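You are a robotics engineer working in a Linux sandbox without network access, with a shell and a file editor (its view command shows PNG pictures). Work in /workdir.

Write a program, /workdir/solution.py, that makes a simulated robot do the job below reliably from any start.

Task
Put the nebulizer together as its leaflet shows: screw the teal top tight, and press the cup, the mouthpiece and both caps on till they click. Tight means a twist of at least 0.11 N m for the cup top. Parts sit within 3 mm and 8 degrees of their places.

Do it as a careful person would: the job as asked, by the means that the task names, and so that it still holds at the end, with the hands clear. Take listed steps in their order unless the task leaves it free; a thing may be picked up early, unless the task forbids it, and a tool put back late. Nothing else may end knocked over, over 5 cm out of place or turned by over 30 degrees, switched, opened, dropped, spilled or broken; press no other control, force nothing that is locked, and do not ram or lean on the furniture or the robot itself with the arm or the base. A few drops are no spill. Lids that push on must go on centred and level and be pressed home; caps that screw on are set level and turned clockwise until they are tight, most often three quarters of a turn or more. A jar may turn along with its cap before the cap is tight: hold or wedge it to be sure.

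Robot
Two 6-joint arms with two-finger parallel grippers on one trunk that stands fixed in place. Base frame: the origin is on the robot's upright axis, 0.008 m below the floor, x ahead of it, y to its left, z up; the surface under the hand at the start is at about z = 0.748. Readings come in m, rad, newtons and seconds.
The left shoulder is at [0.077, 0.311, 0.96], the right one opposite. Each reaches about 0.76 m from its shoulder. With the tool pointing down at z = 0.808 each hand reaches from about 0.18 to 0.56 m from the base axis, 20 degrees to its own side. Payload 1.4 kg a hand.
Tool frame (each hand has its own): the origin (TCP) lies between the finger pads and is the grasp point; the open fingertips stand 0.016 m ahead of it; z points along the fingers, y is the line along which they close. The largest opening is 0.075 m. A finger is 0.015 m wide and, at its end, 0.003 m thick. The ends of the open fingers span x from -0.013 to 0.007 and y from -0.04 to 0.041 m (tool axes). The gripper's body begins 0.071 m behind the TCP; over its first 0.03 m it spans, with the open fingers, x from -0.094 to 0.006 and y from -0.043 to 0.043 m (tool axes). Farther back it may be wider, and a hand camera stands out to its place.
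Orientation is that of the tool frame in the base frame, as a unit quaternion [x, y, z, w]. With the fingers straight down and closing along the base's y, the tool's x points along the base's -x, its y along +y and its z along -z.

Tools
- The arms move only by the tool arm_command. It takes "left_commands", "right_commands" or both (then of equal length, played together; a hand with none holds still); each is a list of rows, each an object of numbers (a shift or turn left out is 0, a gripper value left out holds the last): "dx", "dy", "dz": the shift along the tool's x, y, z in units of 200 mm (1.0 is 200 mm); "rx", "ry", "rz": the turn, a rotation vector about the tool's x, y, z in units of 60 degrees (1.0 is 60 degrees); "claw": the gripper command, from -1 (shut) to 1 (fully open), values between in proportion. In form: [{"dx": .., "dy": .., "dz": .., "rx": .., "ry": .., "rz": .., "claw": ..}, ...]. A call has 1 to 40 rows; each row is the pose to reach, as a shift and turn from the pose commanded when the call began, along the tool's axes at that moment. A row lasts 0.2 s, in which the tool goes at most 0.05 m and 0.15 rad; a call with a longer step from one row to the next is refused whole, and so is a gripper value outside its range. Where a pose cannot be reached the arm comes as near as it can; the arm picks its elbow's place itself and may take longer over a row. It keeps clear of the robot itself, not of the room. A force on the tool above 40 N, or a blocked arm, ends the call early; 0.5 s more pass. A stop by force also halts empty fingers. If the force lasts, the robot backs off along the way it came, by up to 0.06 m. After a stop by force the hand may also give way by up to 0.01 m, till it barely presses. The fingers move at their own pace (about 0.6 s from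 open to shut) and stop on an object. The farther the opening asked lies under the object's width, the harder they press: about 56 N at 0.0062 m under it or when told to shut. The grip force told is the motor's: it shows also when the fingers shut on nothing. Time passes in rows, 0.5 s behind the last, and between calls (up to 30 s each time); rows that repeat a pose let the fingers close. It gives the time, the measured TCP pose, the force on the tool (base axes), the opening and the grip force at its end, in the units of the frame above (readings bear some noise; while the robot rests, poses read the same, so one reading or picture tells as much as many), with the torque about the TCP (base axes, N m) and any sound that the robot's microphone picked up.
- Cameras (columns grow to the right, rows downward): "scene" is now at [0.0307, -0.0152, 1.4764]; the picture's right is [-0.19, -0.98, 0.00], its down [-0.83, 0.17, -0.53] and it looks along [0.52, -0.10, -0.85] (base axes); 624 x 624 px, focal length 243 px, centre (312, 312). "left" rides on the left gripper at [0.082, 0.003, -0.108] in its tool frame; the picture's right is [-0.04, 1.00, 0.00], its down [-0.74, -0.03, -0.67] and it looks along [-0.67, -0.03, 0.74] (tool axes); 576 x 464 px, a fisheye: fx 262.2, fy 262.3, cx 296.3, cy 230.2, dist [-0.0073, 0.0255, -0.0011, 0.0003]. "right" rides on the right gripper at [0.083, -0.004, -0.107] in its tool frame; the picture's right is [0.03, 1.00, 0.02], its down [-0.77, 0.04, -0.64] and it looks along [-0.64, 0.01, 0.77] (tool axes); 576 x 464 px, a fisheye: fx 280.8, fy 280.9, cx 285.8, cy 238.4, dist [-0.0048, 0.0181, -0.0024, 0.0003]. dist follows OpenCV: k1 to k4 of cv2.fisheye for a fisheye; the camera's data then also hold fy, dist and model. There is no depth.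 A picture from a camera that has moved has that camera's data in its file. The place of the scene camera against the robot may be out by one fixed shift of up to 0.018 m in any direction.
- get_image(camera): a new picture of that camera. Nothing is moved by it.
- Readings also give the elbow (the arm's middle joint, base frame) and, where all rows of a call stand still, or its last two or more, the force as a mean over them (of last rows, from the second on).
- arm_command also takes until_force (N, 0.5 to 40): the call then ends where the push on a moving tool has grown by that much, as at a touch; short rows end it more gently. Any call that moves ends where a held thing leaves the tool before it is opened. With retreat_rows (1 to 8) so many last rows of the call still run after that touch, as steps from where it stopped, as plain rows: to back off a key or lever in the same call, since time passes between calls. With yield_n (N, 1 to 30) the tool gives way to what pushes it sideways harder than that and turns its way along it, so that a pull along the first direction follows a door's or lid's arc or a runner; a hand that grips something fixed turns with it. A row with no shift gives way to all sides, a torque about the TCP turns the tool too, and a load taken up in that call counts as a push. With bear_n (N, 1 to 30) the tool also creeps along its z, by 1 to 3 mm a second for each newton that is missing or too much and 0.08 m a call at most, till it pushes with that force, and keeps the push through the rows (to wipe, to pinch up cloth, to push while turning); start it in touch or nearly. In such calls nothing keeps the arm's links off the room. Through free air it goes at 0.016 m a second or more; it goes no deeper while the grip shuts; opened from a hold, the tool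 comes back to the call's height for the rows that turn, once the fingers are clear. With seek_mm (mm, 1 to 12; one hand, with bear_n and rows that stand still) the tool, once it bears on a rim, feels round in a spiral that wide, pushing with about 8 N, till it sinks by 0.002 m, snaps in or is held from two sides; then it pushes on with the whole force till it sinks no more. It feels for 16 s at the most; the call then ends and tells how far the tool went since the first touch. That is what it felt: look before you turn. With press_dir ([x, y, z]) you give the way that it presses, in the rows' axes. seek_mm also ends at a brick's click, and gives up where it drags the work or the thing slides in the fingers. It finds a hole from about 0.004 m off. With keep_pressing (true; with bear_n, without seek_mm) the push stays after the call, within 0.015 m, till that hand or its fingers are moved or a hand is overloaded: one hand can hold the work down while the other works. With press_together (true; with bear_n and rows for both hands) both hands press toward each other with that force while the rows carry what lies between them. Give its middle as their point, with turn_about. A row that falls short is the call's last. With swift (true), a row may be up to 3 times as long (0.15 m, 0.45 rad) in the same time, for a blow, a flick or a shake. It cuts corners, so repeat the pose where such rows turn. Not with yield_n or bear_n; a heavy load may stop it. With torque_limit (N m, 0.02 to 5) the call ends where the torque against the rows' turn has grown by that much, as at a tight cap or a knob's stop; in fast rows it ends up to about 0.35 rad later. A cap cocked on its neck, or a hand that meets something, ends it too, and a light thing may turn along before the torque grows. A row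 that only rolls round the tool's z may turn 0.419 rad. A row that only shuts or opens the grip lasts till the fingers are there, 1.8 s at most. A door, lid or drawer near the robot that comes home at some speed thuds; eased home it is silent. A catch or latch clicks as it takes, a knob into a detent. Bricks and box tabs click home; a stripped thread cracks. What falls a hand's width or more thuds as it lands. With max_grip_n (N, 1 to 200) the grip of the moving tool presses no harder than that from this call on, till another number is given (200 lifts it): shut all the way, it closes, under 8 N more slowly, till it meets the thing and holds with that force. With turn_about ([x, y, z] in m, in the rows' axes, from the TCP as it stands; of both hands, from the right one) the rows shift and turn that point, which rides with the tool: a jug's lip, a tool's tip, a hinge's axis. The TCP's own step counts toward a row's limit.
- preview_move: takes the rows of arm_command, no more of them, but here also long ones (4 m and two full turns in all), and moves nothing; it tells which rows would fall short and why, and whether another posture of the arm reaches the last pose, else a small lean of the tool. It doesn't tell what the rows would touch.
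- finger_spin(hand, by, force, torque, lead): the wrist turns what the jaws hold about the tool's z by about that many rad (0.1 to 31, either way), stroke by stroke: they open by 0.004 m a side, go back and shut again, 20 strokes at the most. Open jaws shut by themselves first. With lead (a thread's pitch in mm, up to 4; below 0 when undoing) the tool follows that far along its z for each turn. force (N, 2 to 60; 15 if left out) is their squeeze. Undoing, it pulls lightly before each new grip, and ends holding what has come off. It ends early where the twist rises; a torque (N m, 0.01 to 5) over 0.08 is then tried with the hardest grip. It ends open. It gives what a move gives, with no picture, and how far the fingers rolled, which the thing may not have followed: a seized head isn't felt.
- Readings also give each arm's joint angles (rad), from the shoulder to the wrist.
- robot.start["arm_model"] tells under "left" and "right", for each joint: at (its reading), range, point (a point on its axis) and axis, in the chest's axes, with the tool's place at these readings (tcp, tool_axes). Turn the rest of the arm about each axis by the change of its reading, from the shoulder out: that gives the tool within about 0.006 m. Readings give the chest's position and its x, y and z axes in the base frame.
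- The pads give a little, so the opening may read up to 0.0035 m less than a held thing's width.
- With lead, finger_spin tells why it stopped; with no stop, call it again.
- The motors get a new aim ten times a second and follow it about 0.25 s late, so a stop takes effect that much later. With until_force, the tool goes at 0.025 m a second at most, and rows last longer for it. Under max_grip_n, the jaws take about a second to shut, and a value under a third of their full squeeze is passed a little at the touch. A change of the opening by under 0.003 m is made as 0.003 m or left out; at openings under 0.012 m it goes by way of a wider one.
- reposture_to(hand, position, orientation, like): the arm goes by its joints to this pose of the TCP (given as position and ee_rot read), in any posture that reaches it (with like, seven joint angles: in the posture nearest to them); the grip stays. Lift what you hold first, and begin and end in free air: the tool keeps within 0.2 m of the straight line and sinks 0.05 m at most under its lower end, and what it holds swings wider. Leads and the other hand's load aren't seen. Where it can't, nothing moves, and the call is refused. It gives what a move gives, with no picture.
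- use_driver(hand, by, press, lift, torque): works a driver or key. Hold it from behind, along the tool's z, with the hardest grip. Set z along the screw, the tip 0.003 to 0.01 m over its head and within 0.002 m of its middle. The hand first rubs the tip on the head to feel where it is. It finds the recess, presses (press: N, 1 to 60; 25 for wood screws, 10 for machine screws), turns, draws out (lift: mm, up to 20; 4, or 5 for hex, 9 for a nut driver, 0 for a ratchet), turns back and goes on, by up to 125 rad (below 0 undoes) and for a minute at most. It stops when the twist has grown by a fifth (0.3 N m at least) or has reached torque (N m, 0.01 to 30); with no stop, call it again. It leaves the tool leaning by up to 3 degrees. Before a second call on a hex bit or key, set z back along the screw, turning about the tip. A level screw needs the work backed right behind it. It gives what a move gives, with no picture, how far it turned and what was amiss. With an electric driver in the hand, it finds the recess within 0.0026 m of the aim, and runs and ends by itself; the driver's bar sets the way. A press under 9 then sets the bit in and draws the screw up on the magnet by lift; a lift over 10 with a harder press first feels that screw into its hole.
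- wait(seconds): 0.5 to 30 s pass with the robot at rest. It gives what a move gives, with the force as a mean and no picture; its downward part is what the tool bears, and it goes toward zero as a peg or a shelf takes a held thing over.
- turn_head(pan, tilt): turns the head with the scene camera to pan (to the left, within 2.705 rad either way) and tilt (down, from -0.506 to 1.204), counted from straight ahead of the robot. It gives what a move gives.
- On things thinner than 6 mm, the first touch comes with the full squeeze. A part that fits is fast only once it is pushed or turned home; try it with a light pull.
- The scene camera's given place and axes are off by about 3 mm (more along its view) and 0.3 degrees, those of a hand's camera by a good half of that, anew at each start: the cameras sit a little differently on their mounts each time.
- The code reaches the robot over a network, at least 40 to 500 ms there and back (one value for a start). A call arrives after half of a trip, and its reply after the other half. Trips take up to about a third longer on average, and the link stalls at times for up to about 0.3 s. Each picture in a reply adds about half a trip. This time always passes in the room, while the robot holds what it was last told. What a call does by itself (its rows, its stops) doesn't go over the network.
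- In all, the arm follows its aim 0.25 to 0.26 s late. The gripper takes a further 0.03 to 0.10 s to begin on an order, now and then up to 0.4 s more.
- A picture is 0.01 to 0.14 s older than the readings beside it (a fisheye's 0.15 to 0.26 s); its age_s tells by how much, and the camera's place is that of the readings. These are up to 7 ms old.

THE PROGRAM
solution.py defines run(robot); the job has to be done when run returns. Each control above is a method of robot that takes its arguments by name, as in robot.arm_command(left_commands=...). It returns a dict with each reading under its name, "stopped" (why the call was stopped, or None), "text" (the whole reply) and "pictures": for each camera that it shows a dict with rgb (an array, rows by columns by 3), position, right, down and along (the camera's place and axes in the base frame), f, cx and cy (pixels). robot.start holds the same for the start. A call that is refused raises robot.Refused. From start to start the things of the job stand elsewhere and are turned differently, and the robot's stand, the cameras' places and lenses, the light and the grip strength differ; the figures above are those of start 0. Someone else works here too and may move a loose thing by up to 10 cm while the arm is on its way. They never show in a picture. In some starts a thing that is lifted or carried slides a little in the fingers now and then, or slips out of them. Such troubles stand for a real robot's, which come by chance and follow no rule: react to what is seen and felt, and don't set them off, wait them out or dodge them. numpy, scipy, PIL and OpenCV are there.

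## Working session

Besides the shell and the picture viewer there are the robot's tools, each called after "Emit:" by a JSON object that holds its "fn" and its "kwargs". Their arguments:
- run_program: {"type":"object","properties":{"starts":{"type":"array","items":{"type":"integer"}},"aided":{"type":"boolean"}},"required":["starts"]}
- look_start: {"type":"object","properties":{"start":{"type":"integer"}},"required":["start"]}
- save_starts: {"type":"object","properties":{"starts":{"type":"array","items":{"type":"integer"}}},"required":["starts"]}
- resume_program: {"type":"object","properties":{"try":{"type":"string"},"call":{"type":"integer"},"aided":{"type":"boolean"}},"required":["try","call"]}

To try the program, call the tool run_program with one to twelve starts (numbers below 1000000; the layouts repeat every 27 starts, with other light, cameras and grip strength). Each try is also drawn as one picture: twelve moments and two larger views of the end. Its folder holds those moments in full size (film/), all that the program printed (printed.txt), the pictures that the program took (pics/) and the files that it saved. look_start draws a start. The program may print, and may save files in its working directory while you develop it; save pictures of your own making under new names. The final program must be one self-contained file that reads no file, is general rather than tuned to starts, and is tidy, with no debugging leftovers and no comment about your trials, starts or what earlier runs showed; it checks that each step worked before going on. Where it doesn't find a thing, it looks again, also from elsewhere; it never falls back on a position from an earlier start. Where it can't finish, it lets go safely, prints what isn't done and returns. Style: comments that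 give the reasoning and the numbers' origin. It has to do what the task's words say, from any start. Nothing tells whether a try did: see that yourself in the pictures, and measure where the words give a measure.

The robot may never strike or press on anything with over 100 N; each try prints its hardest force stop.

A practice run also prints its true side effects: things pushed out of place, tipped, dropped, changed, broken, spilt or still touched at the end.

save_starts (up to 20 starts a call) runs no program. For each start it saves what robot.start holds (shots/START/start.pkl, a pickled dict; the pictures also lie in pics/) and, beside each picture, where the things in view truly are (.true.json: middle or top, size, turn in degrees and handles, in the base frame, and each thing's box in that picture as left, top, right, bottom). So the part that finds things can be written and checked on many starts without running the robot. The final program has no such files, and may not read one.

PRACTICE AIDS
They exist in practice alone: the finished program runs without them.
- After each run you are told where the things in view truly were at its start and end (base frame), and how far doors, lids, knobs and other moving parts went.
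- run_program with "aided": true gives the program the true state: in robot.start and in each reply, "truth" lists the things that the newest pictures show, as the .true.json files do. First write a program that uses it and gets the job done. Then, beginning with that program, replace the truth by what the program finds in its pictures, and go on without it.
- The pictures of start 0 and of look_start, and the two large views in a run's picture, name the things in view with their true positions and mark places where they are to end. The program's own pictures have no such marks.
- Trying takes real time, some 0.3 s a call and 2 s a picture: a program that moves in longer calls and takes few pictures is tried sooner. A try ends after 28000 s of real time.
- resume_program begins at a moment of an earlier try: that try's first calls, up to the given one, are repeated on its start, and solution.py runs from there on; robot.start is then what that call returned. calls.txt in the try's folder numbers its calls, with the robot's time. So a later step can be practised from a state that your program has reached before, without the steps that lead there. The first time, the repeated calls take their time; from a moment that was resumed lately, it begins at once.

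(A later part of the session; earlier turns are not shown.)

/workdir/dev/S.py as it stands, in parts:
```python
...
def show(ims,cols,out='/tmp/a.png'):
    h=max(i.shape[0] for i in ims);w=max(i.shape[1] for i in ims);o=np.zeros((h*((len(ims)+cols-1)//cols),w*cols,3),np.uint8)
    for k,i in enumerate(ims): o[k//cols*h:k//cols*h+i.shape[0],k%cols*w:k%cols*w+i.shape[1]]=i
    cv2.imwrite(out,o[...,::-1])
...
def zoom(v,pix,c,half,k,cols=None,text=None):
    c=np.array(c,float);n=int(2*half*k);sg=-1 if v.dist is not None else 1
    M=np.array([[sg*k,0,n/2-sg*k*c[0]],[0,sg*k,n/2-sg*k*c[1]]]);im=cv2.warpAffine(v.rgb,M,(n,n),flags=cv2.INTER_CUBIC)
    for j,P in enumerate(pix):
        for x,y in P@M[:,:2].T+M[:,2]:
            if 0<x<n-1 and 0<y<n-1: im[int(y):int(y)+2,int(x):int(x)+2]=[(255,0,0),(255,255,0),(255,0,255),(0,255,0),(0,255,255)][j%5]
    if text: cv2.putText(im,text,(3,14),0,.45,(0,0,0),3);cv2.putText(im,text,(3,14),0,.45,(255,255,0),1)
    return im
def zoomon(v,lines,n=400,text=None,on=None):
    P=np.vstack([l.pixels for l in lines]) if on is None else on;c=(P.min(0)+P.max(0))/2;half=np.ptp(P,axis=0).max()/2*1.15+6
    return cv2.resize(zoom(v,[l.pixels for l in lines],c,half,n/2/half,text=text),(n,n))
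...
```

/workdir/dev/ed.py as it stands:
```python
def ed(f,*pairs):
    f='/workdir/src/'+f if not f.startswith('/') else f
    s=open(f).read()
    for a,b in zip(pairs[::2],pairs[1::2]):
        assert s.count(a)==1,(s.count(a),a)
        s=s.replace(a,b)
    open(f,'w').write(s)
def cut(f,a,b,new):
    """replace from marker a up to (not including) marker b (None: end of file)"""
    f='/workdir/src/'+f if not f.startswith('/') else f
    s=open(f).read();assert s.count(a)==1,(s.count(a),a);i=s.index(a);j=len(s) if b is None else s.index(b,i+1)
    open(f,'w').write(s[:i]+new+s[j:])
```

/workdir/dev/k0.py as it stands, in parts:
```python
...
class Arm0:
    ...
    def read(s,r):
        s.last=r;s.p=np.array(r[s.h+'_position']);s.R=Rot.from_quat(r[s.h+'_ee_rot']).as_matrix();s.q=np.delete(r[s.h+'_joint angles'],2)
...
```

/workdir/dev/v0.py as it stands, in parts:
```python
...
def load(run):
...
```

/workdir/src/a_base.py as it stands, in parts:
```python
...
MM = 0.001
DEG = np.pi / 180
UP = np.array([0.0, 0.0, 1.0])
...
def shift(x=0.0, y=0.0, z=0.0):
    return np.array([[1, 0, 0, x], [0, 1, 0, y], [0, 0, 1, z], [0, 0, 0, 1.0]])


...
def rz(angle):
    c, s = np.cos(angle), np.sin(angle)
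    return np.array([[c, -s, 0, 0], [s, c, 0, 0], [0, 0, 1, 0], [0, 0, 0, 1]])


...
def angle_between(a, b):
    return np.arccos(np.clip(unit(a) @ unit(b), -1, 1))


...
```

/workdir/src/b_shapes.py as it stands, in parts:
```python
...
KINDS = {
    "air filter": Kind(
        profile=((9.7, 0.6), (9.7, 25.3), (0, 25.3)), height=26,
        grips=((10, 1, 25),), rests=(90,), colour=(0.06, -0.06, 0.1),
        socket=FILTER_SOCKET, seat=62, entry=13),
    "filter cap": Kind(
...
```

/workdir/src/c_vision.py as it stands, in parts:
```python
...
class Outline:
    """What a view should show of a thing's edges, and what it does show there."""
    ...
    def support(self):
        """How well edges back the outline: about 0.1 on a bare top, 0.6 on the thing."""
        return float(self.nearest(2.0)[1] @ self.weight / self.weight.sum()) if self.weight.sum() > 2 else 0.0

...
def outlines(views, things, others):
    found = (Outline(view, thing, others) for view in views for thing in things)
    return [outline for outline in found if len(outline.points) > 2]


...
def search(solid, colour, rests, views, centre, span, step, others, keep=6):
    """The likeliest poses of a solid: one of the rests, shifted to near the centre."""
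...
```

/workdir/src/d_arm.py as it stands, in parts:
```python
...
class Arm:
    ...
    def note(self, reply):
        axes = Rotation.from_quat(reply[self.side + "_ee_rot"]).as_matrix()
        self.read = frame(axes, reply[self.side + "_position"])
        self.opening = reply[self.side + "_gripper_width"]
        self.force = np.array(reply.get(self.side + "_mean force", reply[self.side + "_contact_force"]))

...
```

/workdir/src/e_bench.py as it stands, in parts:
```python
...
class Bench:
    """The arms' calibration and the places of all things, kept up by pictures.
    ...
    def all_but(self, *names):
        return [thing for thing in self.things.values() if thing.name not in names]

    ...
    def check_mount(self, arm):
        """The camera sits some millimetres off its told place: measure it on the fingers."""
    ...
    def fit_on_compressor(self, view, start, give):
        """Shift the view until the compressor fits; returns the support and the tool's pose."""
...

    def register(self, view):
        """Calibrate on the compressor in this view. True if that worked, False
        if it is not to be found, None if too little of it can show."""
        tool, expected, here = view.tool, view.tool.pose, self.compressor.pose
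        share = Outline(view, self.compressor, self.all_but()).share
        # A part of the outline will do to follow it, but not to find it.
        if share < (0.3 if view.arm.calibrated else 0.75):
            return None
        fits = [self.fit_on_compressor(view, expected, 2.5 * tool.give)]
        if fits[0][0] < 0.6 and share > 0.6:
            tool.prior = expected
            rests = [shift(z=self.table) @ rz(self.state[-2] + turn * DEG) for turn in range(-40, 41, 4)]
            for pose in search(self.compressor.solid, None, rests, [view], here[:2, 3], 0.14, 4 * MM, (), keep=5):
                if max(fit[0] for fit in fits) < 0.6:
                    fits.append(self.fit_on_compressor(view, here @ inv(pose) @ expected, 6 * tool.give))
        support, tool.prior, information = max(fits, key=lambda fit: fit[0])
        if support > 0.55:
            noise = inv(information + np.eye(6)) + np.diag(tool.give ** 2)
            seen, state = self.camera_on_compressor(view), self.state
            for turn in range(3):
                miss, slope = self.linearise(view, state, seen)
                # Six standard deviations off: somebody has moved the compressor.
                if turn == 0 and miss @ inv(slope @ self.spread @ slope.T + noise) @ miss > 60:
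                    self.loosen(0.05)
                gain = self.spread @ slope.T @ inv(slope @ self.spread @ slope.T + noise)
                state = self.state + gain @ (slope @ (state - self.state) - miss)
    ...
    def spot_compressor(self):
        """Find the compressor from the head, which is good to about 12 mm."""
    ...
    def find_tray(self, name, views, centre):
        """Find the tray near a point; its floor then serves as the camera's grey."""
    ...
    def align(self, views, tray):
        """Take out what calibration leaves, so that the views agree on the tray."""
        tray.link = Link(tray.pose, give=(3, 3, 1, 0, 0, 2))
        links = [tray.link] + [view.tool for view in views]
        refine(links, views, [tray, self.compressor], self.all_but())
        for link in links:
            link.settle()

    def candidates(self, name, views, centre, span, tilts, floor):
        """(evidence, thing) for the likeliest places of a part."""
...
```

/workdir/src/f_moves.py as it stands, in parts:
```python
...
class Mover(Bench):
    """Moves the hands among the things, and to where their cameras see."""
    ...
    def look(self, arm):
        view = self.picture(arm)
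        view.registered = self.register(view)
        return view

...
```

```bash
cd /workdir && cat >> dev/S.py <<'EOF'
class Fake:
    """feeds logged pictures in order; readings are set by survey()"""
    class Refused(Exception): pass
    def __init__(s,run):
        s.log=pickle.load(open(f'/workdir/runs/{run}/log.pkl','rb'));s.start=s.log[0][2];s.i=0;s.truth={t['name']:t for t in s.start.get('truth',[])}
    def advance(s,B):
        while True:
            s.i+=1
            n,k,r=s.log[s.i]
            if n=='get_image': s.truth.update({t['name']:t for t in r.get('truth',[])});return k['camera']
            for a in B.arms:
                if a.side+'_commands' in k or k.get('hand')==a.side: a.note(r)
    def get_image(s,camera): return s.log[s.i][2]
def survey(run):
    R=Fake(run);B=Mover(R);R.advance(B);B.spot_compressor();out={}
    for a in B.arms:
        R.advance(B);B.check_mount(a);C=[]
        for k in range(4): R.advance(B);C.append(B.look(a))
        R.advance(B);V=[B.look(a)];c=B.state[-5:-3]+[-.04,-.24*a.mirror];t=B.find_tray(a.side+' tray',V,c)
        for k in range(3): R.advance(B);V.append(B.look(a))
        out[a.side]=(C,V,t,dict(R.truth))
    return B,out
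EOF
cat > dev/t3.py <<'EOF'
exec(open('/workdir/dev/S.py').read())
B,out=survey(sys.argv[1])
C,V,t,T=out[sys.argv[2]]
print([v.registered for v in C+V],T['nebulizer compressor'],B.state[-5:])
show([cv2.resize(zoom(v,[Outline(v,B.compressor).pixels],v.centre,290,1.0),(480,480)) for v in C+V],4)
EOF
python dev/t3.py 010_start32 left
```

```text
[False, False, False, False, False, False, None, False] {'name': 'nebulizer compressor', 'centre': [0.551, -0.011, 0.771], 'size': [0.183, 0.125, 0.078], 'yaw': -89.0, 'tilt': 0, 'foot_top_z': [0.732, 0.81]} [ 0.53 -0.01  0.74 -1.55  0.96]
```

View /tmp/a.png

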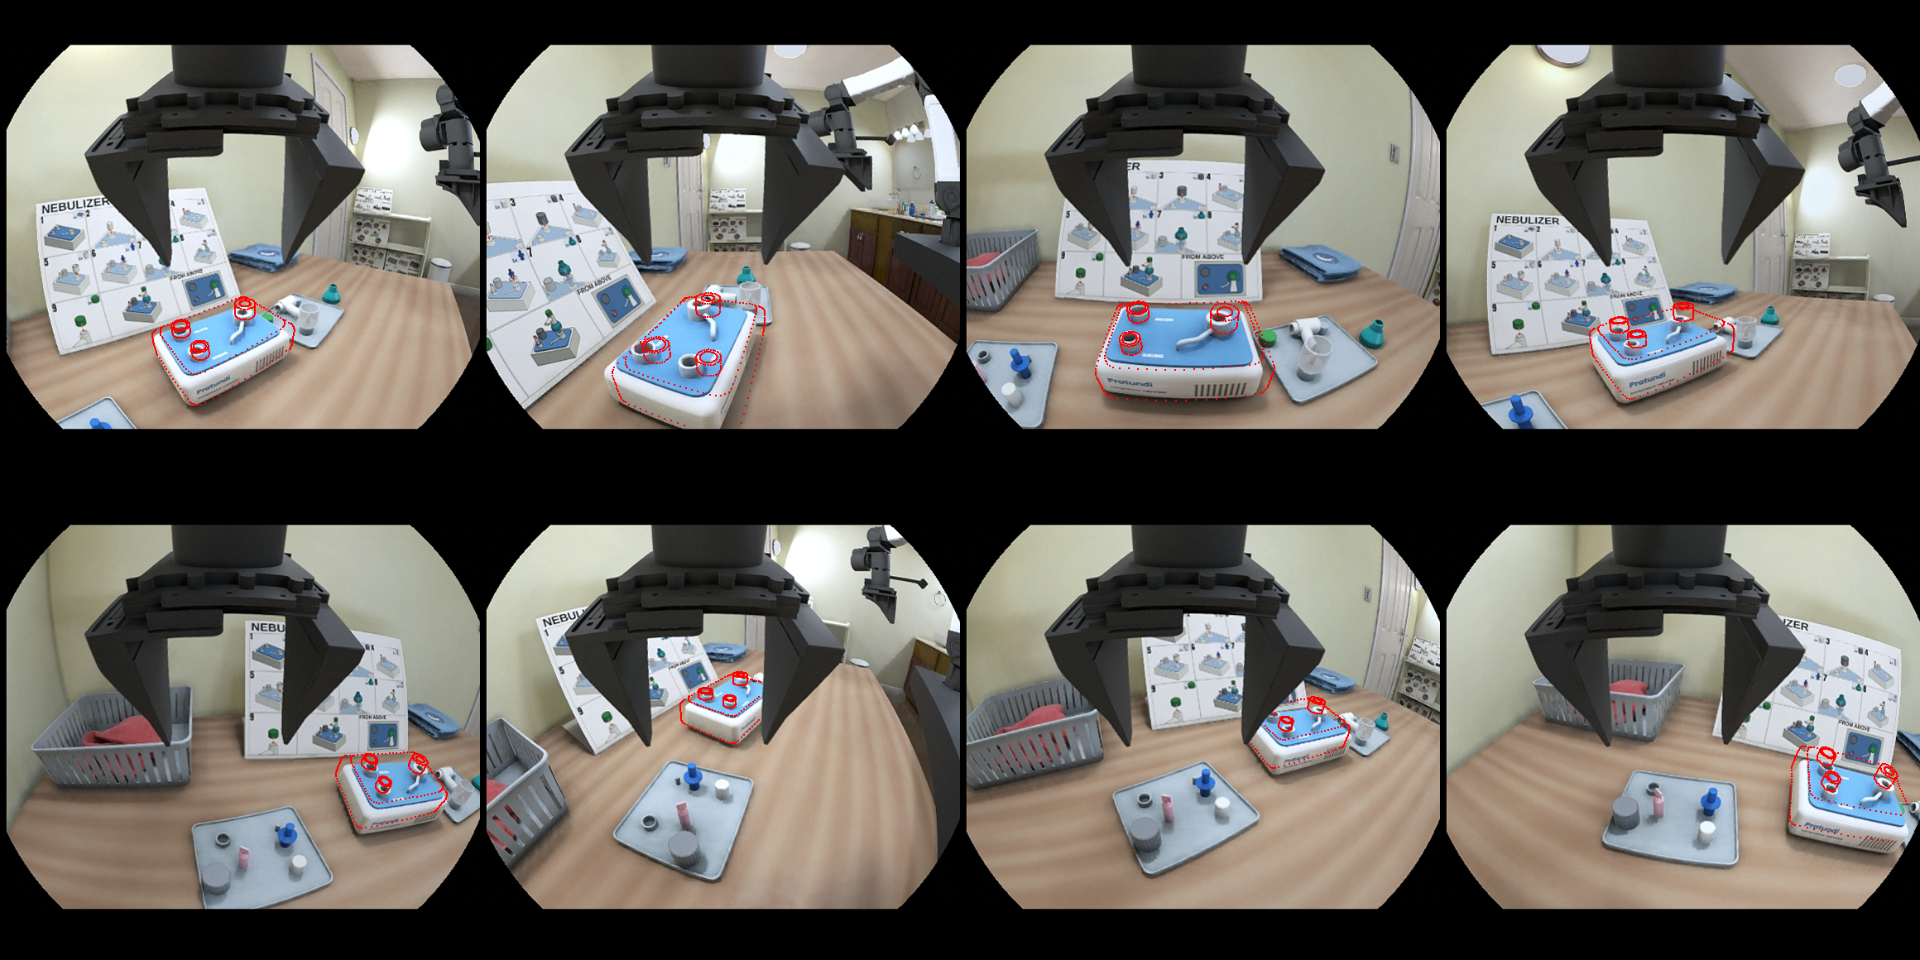

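```bash
cd /workdir && cat > dev/t4.py <<'EOF'
exec(open('/workdir/dev/S.py').read())
old=Bench.fit_on_compressor;ims=[]
def f(self,view,start,give):
    r=old(self,view,start,give);print(view.arm.side,round(r[0],2),round(self.scale,3),end=' | ')
    if len(ims)<12: ims.append(zoomon(view,[Outline(view,self.compressor)],460,'%.2f'%r[0]))
    return r
Bench.fit_on_compressor=f
B,out=survey(sys.argv[1]);show(ims,4)
EOF
python dev/t4.py 010_start32
```

```text
left 0.34 1.0 | left 0.31 1.0 | left 0.29 1.0 | left 0.34 1.0 | left 0.25 1.0 | left 0.26 1.0 | left 0.34 1.0 | left 0.28 1.0 | left 0.22 1.0 | left 0.27 1.0 | left 0.25 1.0 | left 0.19 1.0 | left 0.3 1.0 | left 0.27 1.0 | left 0.23 1.0 | left 0.25 1.0 | left 0.23 1.0 | left 0.23 1.0 | left 0.29 1.0 | left 0.27 1.0 | left 0.25 1.0 | left 0.4 1.0 | left 0.33 1.0 | left 0.36 1.0 | left 0.4 1.0 | left 0.42 1.0 | left 0.4 1.0 | left 0.37 1.0 | left 0.34 1.0 | left 0.45 1.0 | left 0.44 1.0 | left 0.41 1.0 | left 0.4 1.0 | left 0.48 1.0 | left 0.3 1.0 | left 0.29 1.0 | left 0.28 1.0 | left 0.38 1.0 | left 0.37 1.0 | left 0.32 1.0 | left 0.33 1.0 | left 0.33 1.0 | right 0.24 1.0 | right 0.78 1.0 | right 0.74 0.946 | right 0.79 0.958 | right 0.71 0.962 | right 0.8 0.96 | right 0.8 0.965 | right 0.79 0.964 | right 0.77 0.965 | 
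```

View /tmp/a.png

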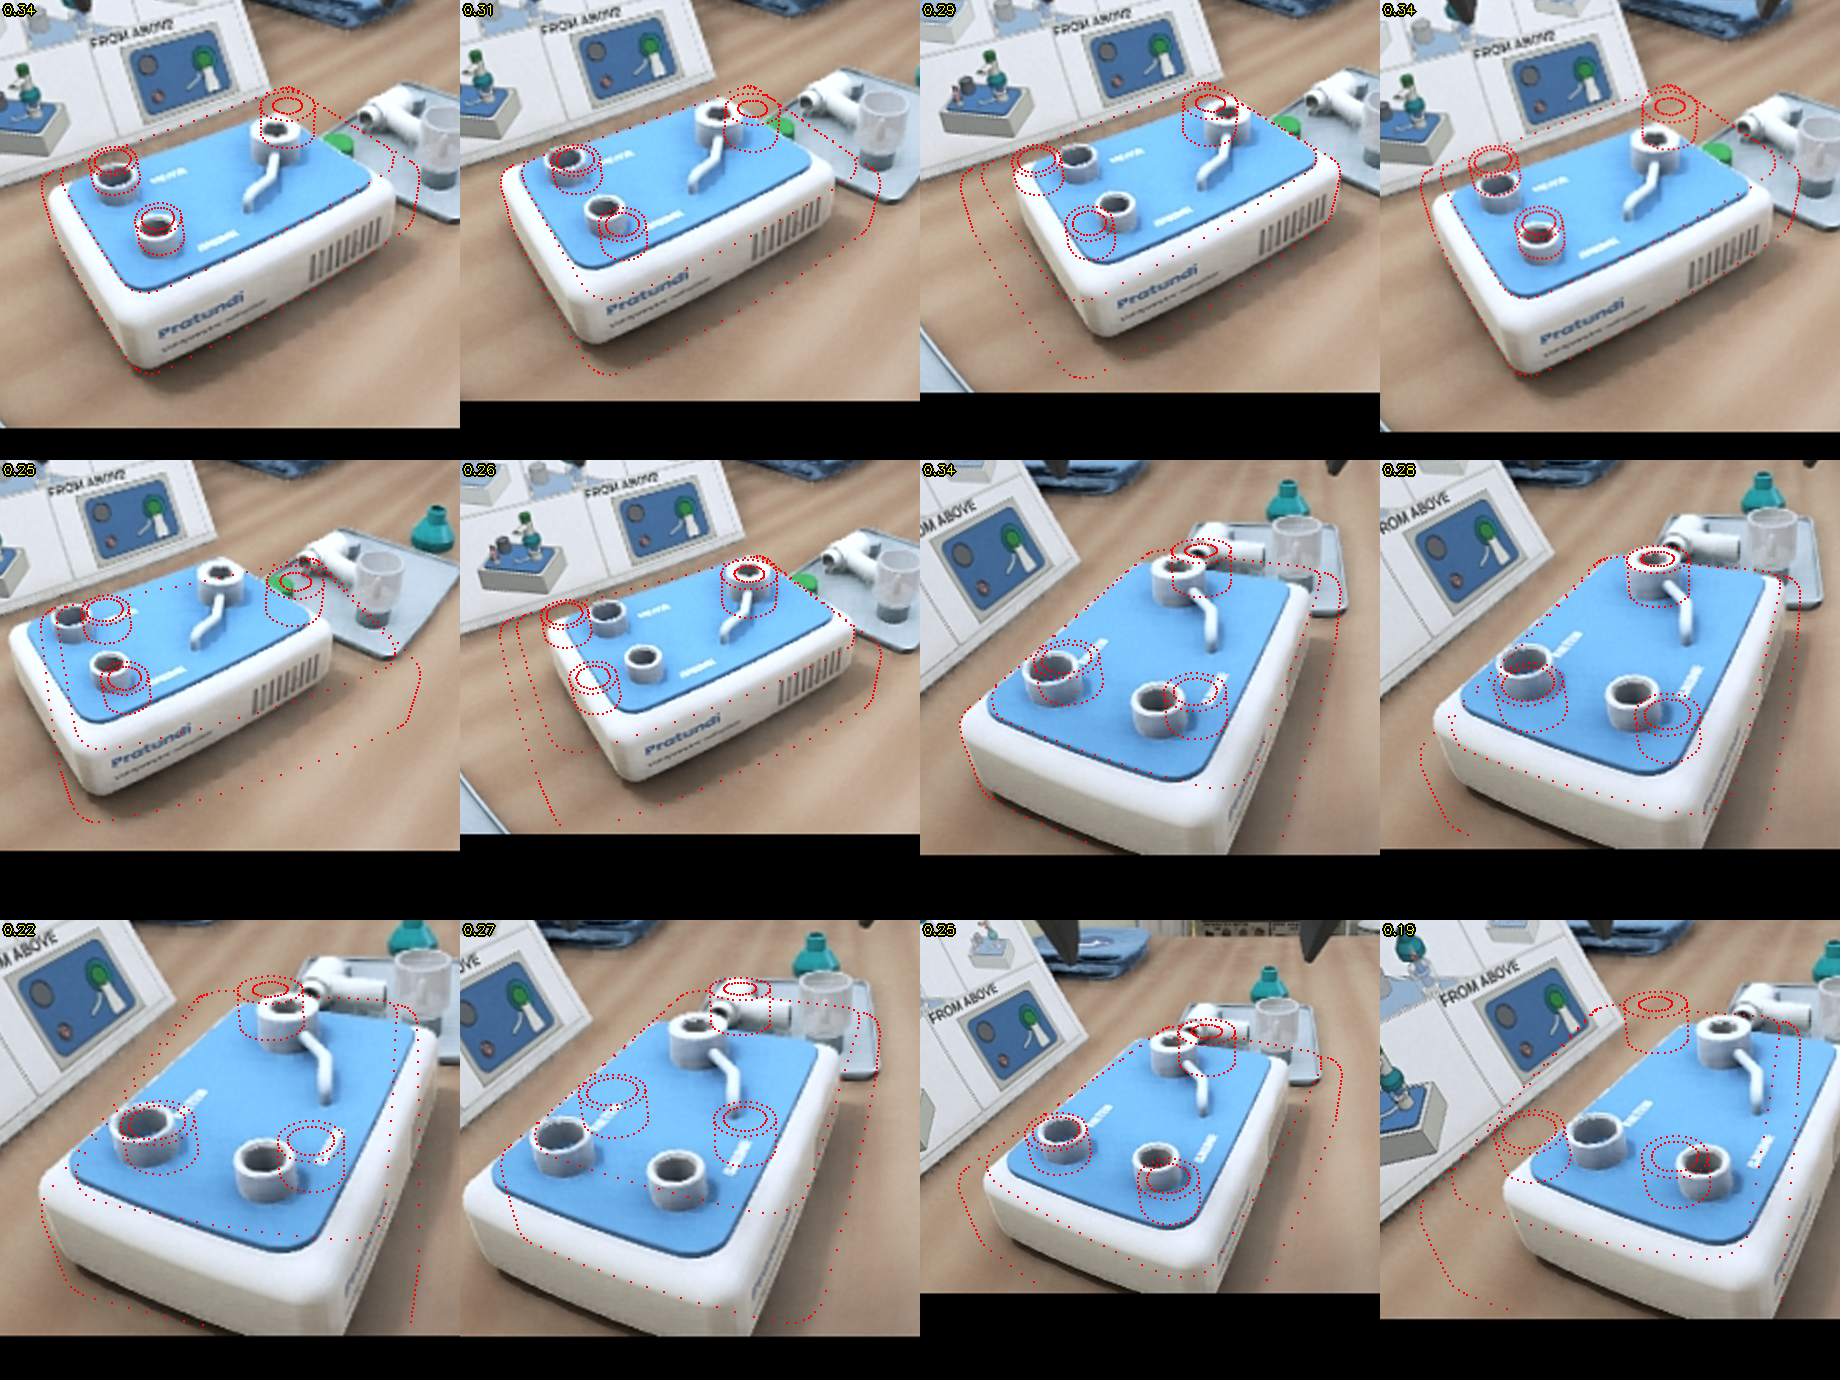

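```bash
cd /workdir && cat > /tmp/p.py <<'EOF'
exec(open('/workdir/dev/ed.py').read())
cut('e_bench.py','    def register(self, view):','            noise = inv(information','''    def compressor_fits(self, view, expected):
        """Fits of the compressor: first where it is expected, then farther afield."""
        yield self.fit_on_compressor(view, expected, 2.5 * view.tool.give)
        here = self.compressor.pose
        rests = [shift(z=self.table) @ rz(self.state[-2] + turn * DEG) for turn in range(-40, 41, 4)]
        # Before calibration, scale, table and arm together can make it look 15 % off in size.
        for farther in (0,) if view.arm.calibrated else (0, 0.07, -0.07, 0.14, -0.14):
            view.tool.prior = start = shift(*farther * (expected @ view.arm.mount - here)[:3, 3]) @ expected
            for pose in search(self.compressor.solid, None, rests, [view], here[:2, 3], 0.14, 4 * MM, (), keep=4):
                yield self.fit_on_compressor(view, here @ inv(pose) @ start, 6 * view.tool.give)

    def register(self, view):
        """Calibrate on the compressor in this view. True if that worked, False
        if it is not to be found, None if too little of it can show."""
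        tool, share = view.tool, Outline(view, self.compressor, self.all_but()).share
        # A part of the outline will do to follow it, but not to find it.
        if share < (0.3 if view.arm.calibrated else 0.75):
            return None
        fits = []
        for fit in self.compressor_fits(view, tool.pose):
            fits.append(fit)
            if fit[0] > 0.62 or share < 0.6:
                break
        support, tool.prior, information = max(fits, key=lambda fit: fit[0])
        if support > 0.55:
''')
EOF
python /tmp/p.py
cat > dev/t5.py <<'EOF'
exec(open('/workdir/dev/S.py').read())
import os
for run in sys.argv[1:]:
    B,out=survey(run)
    print(run,[[v.registered for v in o[0]+o[1]] for o in out.values()],round(B.scale,3),round(out['left'][3]['nebulizer compressor']['size'][0]/.19,3))
    for s,(C,V,t,T) in out.items():
        if t: B.align(V,t)
    B.robot=None
    for a in B.arms:a.robot=None
    pickle.dump((B,{s:(o[1],o[2],o[3]) for s,o in out.items()}),open(f'/tmp/sv_{run}.pkl','wb'))
EOF
(python dev/t5.py 009_start1 010_start{27,31,32,34,36} & python dev/t5.py 010_start{12,21,44,8,15}; wait); ls -la /tmp/sv_*
```

```text
010_start12 [[True, True, True, True, True, True, True, True], [True, True, True, True, True, True, True, True]] 1.078 1.079
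010_start21 [[True, True, True, True, True, True, True, True], [True, True, True, True, True, True, True, True]] 0.942 0.942
010_start44 [[True, True, True, True, True, True, True, True], [True, True, True, True, True, True, True, True]] 1.073 1.074
010_start8 [[True, True, True, True, True, True, True, True], [True, True, True, True, True, True, True, True]] 1.02 1.011
010_start15 [[True, True, True, True, True, True, True, True], [True, True, True, True, True, True, True, True]] 1.031 1.026
009_start1 [[True, True, True, True, True, True, True, True], [True, True, True, True, True, True, True, True]] 0.953 0.953
010_start27 [[True, True, True, True, True, True, True, True], [True, True, True, True, True, True, True, True]] 0.946 0.942
010_start31 [[True, True, True, True, True, True, True, True], [True, True, True, True, True, True, True, True]] 0.968 0.963
010_start32 [[True, True, True, True, True, True, True, True], [True, True, True, True, True, True, True, True]] 0.961 0.963
010_start34 [[True, True, True, True, True, True, True, True], [True, True, True, True, True, True, True, True]] 0.982 0.979
010_start36 [[True, True, True, True, True, True, True, True], [True, True, True, True, True, True, True, True]] 0.993 0.989
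-rw-r--r-- 1 agent agent 84228839 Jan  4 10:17 /tmp/sv_009_start1.pkl
-rw-r--r-- 1 agent agent 84368802 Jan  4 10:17 /tmp/sv_010_start12.pkl
-rw-r--r-- 1 agent agent 84313734 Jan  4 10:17 /tmp/sv_010_start15.pkl
-rw-r--r-- 1 agent agent 84210900 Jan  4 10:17 /tmp/sv_010_start21.pkl
-rw-r--r-- 1 agent agent 84220020 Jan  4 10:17 /tmp/sv_010_start27.pkl
-rw-r--r-- 1 agent agent 84237397 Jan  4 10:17 /tmp/sv_010_start31.pkl
-rw-r--r-- 1 agent agent 84234827 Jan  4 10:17 /tmp/sv_010_start32.pkl
-rw-r--r-- 1 agent agent 84256724 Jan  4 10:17 /tmp/sv_010_start34.pkl
-rw-r--r-- 1 agent agent 84264669 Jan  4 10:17 /tmp/sv_010_start36.pkl
-rw-r--r-- 1 agent agent 84360847 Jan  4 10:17 /tmp/sv_010_start44.pkl
-rw-r--r-- 1 agent agent 84302176 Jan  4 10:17 /tmp/sv_010_start8.pkl
```

```bash
cd /workdir && cat > dev/t6.py <<'EOF'
exec(open('/workdir/dev/S.py').read())
SIDE={n:'left' if i in(0,1,2,4) else 'right' for i,n in enumerate(KINDS)}
ORDER=['mist baffle','saline vial','filter cap','air filter','cup top','valve cap','mouthpiece','medicine cup']
res=[]
for run in sys.argv[1:]:
    B,out=pickle.load(open(f'/tmp/sv_{run}.pkl','rb'))
    for n in ORDER:
        V,t,T=out[SIDE[n]];t0=time.time()
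        c=sorted(B.candidates(n,V,t.pose[:2,3],.2,(0,),B.table+.004)+B.candidates(n,V,t.pose[:2,3],.2,KINDS[n].rests,B.table+.004),key=lambda p:-p[0])
        tr=np.array(T[n]['centre']);d=[norm((x.middle-tr)[:2]) for e,x in c]
        tilt=lambda x:angle_between(x.pose[:3,2],UP)/DEG
        ok=[dd<.012 and abs(tilt(x)-T[n]['tilt'])<25 for dd,(e,x) in zip(d,c)]
        good=[p for p,o in zip(c,ok) if o];bad=[(p,dd) for p,o,dd in zip(c,ok,d) if not o]
        print(f'{n:13s} {run[4:]:8s} tilt {T[n]["tilt"]:3.0f} good',*((round(good[0][0],2),good[0][1].tint,(good[0][1].middle-tr)*1e3) if good else ('NONE',)),'bad',*((round(bad[0][0][0],2),round(bad[0][1]*1e3),round(tilt(bad[0][0][1]))) if bad else ()),f'{time.time()-t0:.1f}s')
        if good:
            B.things[n]=good[0][1]
            if n in('medicine cup','mouthpiece'): pickle.dump([zoomon(v,[l],230,run[9:]+' %.2f'%l.support()) for v in V for l in outlines([v],[good[0][1]],B.all_but())],open(f'/tmp/im_{n[:3]}_{run}.pkl','wb'))
EOF
(python dev/t6.py 009_start1 010_start{27,31,32,34,36} >/tmp/o1 & python dev/t6.py 010_start{12,21,44,8,15} >/tmp/o2; wait); sort /tmp/o1 /tmp/o2
```

```text
air filter    start1   tilt   0 good 0.58 [ 0.03 -0.07 -0.03] [-0.11 -5.01  0.29] bad 0.4 205 89 1.8s
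air filter    start12  tilt   0 good 0.49 [ 0.02 -0.07  0.07] [-6.81  3.27  3.35] bad 0.34 121 90 2.2s
air filter    start15  tilt   0 good NONE bad 0.5 12 0 2.5s
air filter    start21  tilt   0 good NONE bad 0.54 12 0 1.9s
air filter    start27  tilt   0 good 0.49 [ 0.02 -0.05 -0.06] [ 3.36  3.56 -1.82] bad 0.25 4 90 2.2s
air filter    start31  tilt   0 good 0.38 [ 0.01 -0.03 -0.05] [ 5.06  3.17 -0.27] bad 0.33 9 91 2.0s
air filter    start32  tilt   0 good NONE bad 0.5 12 0 2.4s
air filter    start34  tilt   0 good NONE bad 0.57 13 0 2.8s
air filter    start36  tilt   0 good 0.5 [ 0.04 -0.05 -0.08] [-1.99 -2.7   2.7 ] bad 0.24 74 90 1.4s
air filter    start44  tilt   0 good 0.46 [ 0.04 -0.04 -0.05] [ 7.54 -6.53 -0.85] bad 0.42 261 0 1.6s
air filter    start8   tilt   0 good NONE bad 0.28 21 2 1.9s
cup top       start1   tilt   0 good 0.45 [-0.78 -0.04 -0.78] [-8.66 -3.52  0.87] bad 0.23 7 116 1.1s
cup top       start12  tilt   0 good NONE bad 0.55 17 1 1.3s
cup top       start15  tilt   0 good 0.63 [-0.9   0.08 -0.73] [ 2.23 -9.71  1.76] bad 0.26 5 116 1.1s
cup top       start21  tilt   0 good NONE bad 0.39 19 4 0.9s
cup top       start27  tilt   0 good 0.6 [-0.76  0.05 -0.72] [ 3.5   0.14 -1.04] bad 0.22 6 115 0.9s
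cup top       start31  tilt   0 good NONE bad 0.54 14 5 1.0s
cup top       start32  tilt   0 good NONE bad 0.56 18 2 1.2s
cup top       start34  tilt   0 good 0.6 [-0.86 -0.03 -0.64] [-2.54  4.58 -0.02] bad 0.27 12 115 1.0s
cup top       start36  tilt   0 good 0.52 [-0.85  0.06 -0.78] [-8.17 -2.9   4.21] bad 0.25 11 114 1.1s
cup top       start44  tilt   0 good 0.62 [-0.86 -0.   -0.75] [-4.41 -7.89  0.85] bad 0.3 7 118 1.2s
cup top       start8   tilt   0 good 0.13 [-0.84  0.07 -0.66] [-3.72  6.1  -0.87] bad 0.55 14 1 1.0s
filter cap    start1   tilt   0 good 0.6 [ 0.02 -0.01 -0.55] [-0.04 -3.53  0.07] bad 0.39 3 92 1.2s
filter cap    start12  tilt   0 good 0.52 [ 0.02 -0.02 -0.3 ] [-5.44  4.13  3.34] bad 0.28 6 89 1.2s
filter cap    start15  tilt   0 good NONE bad 0.53 14 2 1.3s
filter cap    start21  tilt   0 good NONE bad 0.53 12 1 1.1s
filter cap    start27  tilt   0 good 0.55 [ 0.04 -0.01 -0.42] [ 2.17  3.36 -0.82] bad 0.35 4 91 1.1s
filter cap    start31  tilt   0 good 0.54 [ 0.04 -0.03 -0.48] [ 4.41  3.51 -0.55] bad 0.29 4 90 1.3s
filter cap    start32  tilt   0 good 0.51 [ 0.02  0.01 -0.24] [9.38 5.82 4.14] bad 0.35 10 92 1.2s
filter cap    start34  tilt   0 good NONE bad 0.56 13 1 1.4s
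filter cap    start36  tilt   0 good 0.54 [ 0.02 -0.   -0.48] [-2.1  -2.85  3.03] bad 0.33 4 92 1.2s
filter cap    start44  tilt   0 good 0.46 [ 0.03 -0.01 -0.38] [ 9.25 -6.29 -0.54] bad 0.3 12 89 1.1s
filter cap    start8   tilt   0 good NONE bad 0.3 20 0 1.2s
medicine cup  start1   tilt  90 good 0.25 [ 0.01 -0.03 -0.03] [-5.38 -4.06  0.72] bad 0.41 190 93 1.5s
medicine cup  start12  tilt  91 good NONE bad 0.4 174 95 2.5s
medicine cup  start15  tilt   0 good 0.54 [ 0.04 -0.01 -0.  ] [ 4.15 -8.18  0.89] bad 0.37 223 87 2.8s
medicine cup  start21  tilt  90 good NONE bad 0.36 16 90 1.6s
medicine cup  start27  tilt  83 good 0.39 [0.02 0.01 0.11] [ 3.03  0.57 -0.87] bad 0.2 49 94 2.1s
medicine cup  start31  tilt  90 good 0.32 [0.03 0.   0.08] [-8.61 -7.32  0.61] bad 0.23 94 93 2.2s
medicine cup  start32  tilt   0 good NONE bad 0.52 14 0 2.1s
medicine cup  start34  tilt   4 good 0.45 [ 0.01 -0.01  0.09] [-3.65  3.85 -0.17] bad 0.44 246 91 2.7s
medicine cup  start36  tilt  90 good 0.27 [ 0.04 -0.01  0.06] [-6.02 -2.92  3.67] bad 0.37 185 90 1.4s
medicine cup  start44  tilt   4 good 0.56 [ 0.04 -0.03  0.02] [-0.07 -7.53  1.15] bad 0.31 239 88 1.7s
medicine cup  start8   tilt   0 good NONE bad 0.48 13 1 1.4s
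mist baffle   start1   tilt   0 good 0.77 [-0.58  0.44 -0.58] [-0.28 -5.93 -0.01] bad 0.31 9 109 1.1s
mist baffle   start12  tilt   0 good 0.61 [-0.49  0.39 -0.65] [-5.43  3.65  2.53] bad 0.29 1 109 1.5s
mist baffle   start15  tilt   0 good NONE bad 0.57 13 0 1.9s
mist baffle   start21  tilt   0 good 0.71 [-0.55  0.46 -0.55] [-11.05  -3.69   0.3 ] bad 0.34 7 111 1.3s
mist baffle   start27  tilt   0 good 0.65 [-0.49  0.38 -0.68] [ 3.82  2.7  -1.19] bad 0.3 11 111 1.3s
mist baffle   start31  tilt   0 good 0.71 [-0.48  0.44 -0.69] [5.12 3.17 0.16] bad 0.32 11 77 1.7s
mist baffle   start32  tilt   0 good 0.65 [-0.54  0.47 -0.51] [9.44 6.71 4.33] bad 0.29 17 109 1.6s
mist baffle   start34  tilt   0 good NONE bad 0.7 13 0 1.4s
mist baffle   start36  tilt   0 good 0.75 [-0.56  0.44 -0.66] [-2.75 -3.25  2.83] bad 0.33 8 76 1.5s
mist baffle   start44  tilt   0 good NONE bad 0.52 12 0 1.4s
mist baffle   start8   tilt   0 good NONE bad 0.39 20 0 1.5s
mouthpiece    start1   tilt   2 good 0.43 [ 0.02 -0.07 -0.16] [-5.72 -5.36 -0.29] bad 0.39 47 2 5.5s
mouthpiece    start12  tilt  90 good NONE bad 0.3 132 1 9.2s
mouthpiece    start15  tilt   2 good 0.52 [ 0.05 -0.03 -0.17] [  4.04 -10.18   1.46] bad 0.43 18 2 10.0s
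mouthpiece    start21  tilt   2 good NONE bad 0.51 16 2 7.7s
mouthpiece    start27  tilt   2 good 0.51 [ 0.04 -0.05 -0.21] [ 3.4   0.07 -1.45] bad 0.41 40 2 8.3s
mouthpiece    start31  tilt   2 good 0.51 [ 0.06 -0.02 -0.1 ] [-7.57 -8.25  1.62] bad 0.41 21 1 8.7s
mouthpiece    start32  tilt  90 good NONE bad 0.6 15 89 9.7s
mouthpiece    start34  tilt  90 good 0.59 [ 0.01 -0.02  0.05] [-2.39  5.4   0.12] bad 0.51 47 91 9.3s
mouthpiece    start36  tilt   2 good 0.44 [ 0.04 -0.05 -0.15] [-11.21  -3.76   5.76] bad 0.34 41 1 6.6s
mouthpiece    start44  tilt   2 good 0.49 [ 0.05 -0.06 -0.16] [-1.84 -9.48  0.18] bad 0.47 13 2 6.5s
mouthpiece    start8   tilt   2 good 0.43 [ 0.03 -0.04 -0.16] [-0.33  9.69  0.67] bad 0.51 16 2 6.3s
saline vial   start1   tilt   0 good 0.62 [ 0.31  0.03 -0.39] [ 0.81 -5.   -4.39] bad 0.35 12 91 1.2s
saline vial   start12  tilt   0 good 0.58 [ 0.32  0.06 -0.43] [-5.19  4.17 -1.82] bad 0.16 226 1 1.8s
saline vial   start15  tilt   0 good NONE bad 0.51 13 1 2.8s
saline vial   start21  tilt   0 good 0.59 [ 0.29  0.02 -0.23] [-10.62  -4.06  -3.64] bad 0.17 231 0 1.3s
saline vial   start27  tilt   0 good 0.58 [ 0.29  0.07 -0.37] [ 3.75  4.05 -5.7 ] bad 0.43 18 89 1.5s
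saline vial   start31  tilt   0 good 0.62 [ 0.32  0.03 -0.46] [ 4.45  3.63 -4.43] bad 0.27 5 89 2.3s
saline vial   start32  tilt   0 good 0.49 [ 0.27  0.04 -0.28] [ 9.96  6.3  -1.34] bad 0.25 10 90 2.4s
saline vial   start34  tilt   0 good 0.48 [ 0.3   0.02 -0.38] [-11.01   3.39  -3.56] bad 0.19 190 1 2.2s
saline vial   start36  tilt   0 good 0.63 [ 0.25  0.04 -0.44] [-1.72 -3.57 -2.15] bad 0.27 4 89 1.2s
saline vial   start44  tilt   0 good 0.48 [ 0.34  0.05 -0.27] [10.13 -5.6  -6.22] bad 0.17 243 1 1.3s
saline vial   start8   tilt   0 good NONE bad 0.3 19 2 1.5s
valve cap     start1   tilt   0 good 0.73 [-0.57 -0.54 -0.66] [-4.98 -5.07 -0.32] bad 0.47 11 91 2.2s
valve cap     start12  tilt   0 good 0.22 [-0.13 -0.13 -0.23] [-0.75  0.79  4.6 ] bad 0.69 16 1 1.1s
valve cap     start15  tilt   0 good 0.56 [-0.51 -0.41 -0.56] [ 4.14 -9.08  0.51] bad 0.35 11 91 0.9s
valve cap     start21  tilt   0 good NONE bad 0.77 16 0 1.1s
valve cap     start27  tilt   0 good 0.68 [-0.53 -0.4  -0.43] [ 3.48 -0.   -1.95] bad 0.42 2 92 2.2s
valve cap     start31  tilt   0 good 0.77 [-0.62 -0.53 -0.59] [-6.19 -6.69 -0.01] bad 0.46 13 88 0.8s
valve cap     start32  tilt   0 good NONE bad 0.76 14 0 0.9s
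valve cap     start34  tilt   0 good 0.72 [-0.55 -0.46 -0.41] [-3.58  5.41 -0.58] bad 0.45 8 89 0.9s
valve cap     start36  tilt   0 good 0.67 [-0.63 -0.44 -0.61] [-5.26 -3.85  3.01] bad 0.44 10 91 1.1s
valve cap     start44  tilt   0 good 0.77 [-0.63 -0.46 -0.47] [-1.28 -9.85 -0.16] bad 0.5 13 91 1.2s
valve cap     start8   tilt   0 good NONE bad 0.51 15 0 1.0s
```

```bash
cd /workdir && sed -i 's/dd<.012/dd<.024/' dev/t6.py && (python dev/t6.py 009_start1 010_start{27,31,32,34,36} >/tmp/o1 & python dev/t6.py 010_start{12,21,44,8,15} >/tmp/o2; wait); cat > /tmp/v.py <<'EOF'
exec(open('/workdir/dev/S.py').read())
ims=[]
for r in '009_start1 010_start12 010_start21 010_start27 010_start31 010_start36 010_start15 010_start34'.split():
    try: x=pickle.load(open(f'/tmp/im_med_{r}.pkl','rb'))
    except: x=[]
    ims+=x+[np.zeros((230,230,3),np.uint8)]*(4-len(x))
show(ims,8)
EOF
python /tmp/v.py; grep -h 'start12' /tmp/o2
```

```text
mist baffle   start12  tilt   0 good 0.61 [-0.49  0.39 -0.65] [-5.43  3.65  2.53] bad 0.29 1 109 1.6s
saline vial   start12  tilt   0 good 0.58 [ 0.32  0.06 -0.43] [-5.19  4.17 -1.82] bad 0.16 226 1 1.8s
filter cap    start12  tilt   0 good 0.52 [ 0.02 -0.02 -0.3 ] [-5.44  4.13  3.34] bad 0.28 6 89 1.3s
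air filter    start12  tilt   0 good 0.49 [ 0.02 -0.07  0.07] [-6.81  3.27  3.35] bad 0.34 121 90 2.5s
cup top       start12  tilt   0 good 0.55 [-0.92  0.04 -0.68] [-16.38  -2.99   5.02] bad 0.25 11 115 1.3s
valve cap     start12  tilt   0 good 0.69 [-0.53 -0.51 -0.64] [-15.68  -5.04   4.34] bad 0.44 22 91 1.2s
mouthpiece    start12  tilt  90 good NONE bad 0.3 132 1 9.6s
medicine cup  start12  tilt  91 good 0.38 [-0.01  0.02  0.02] [-16.2   -4.04   5.43] bad 0.4 174 95 2.8s
```

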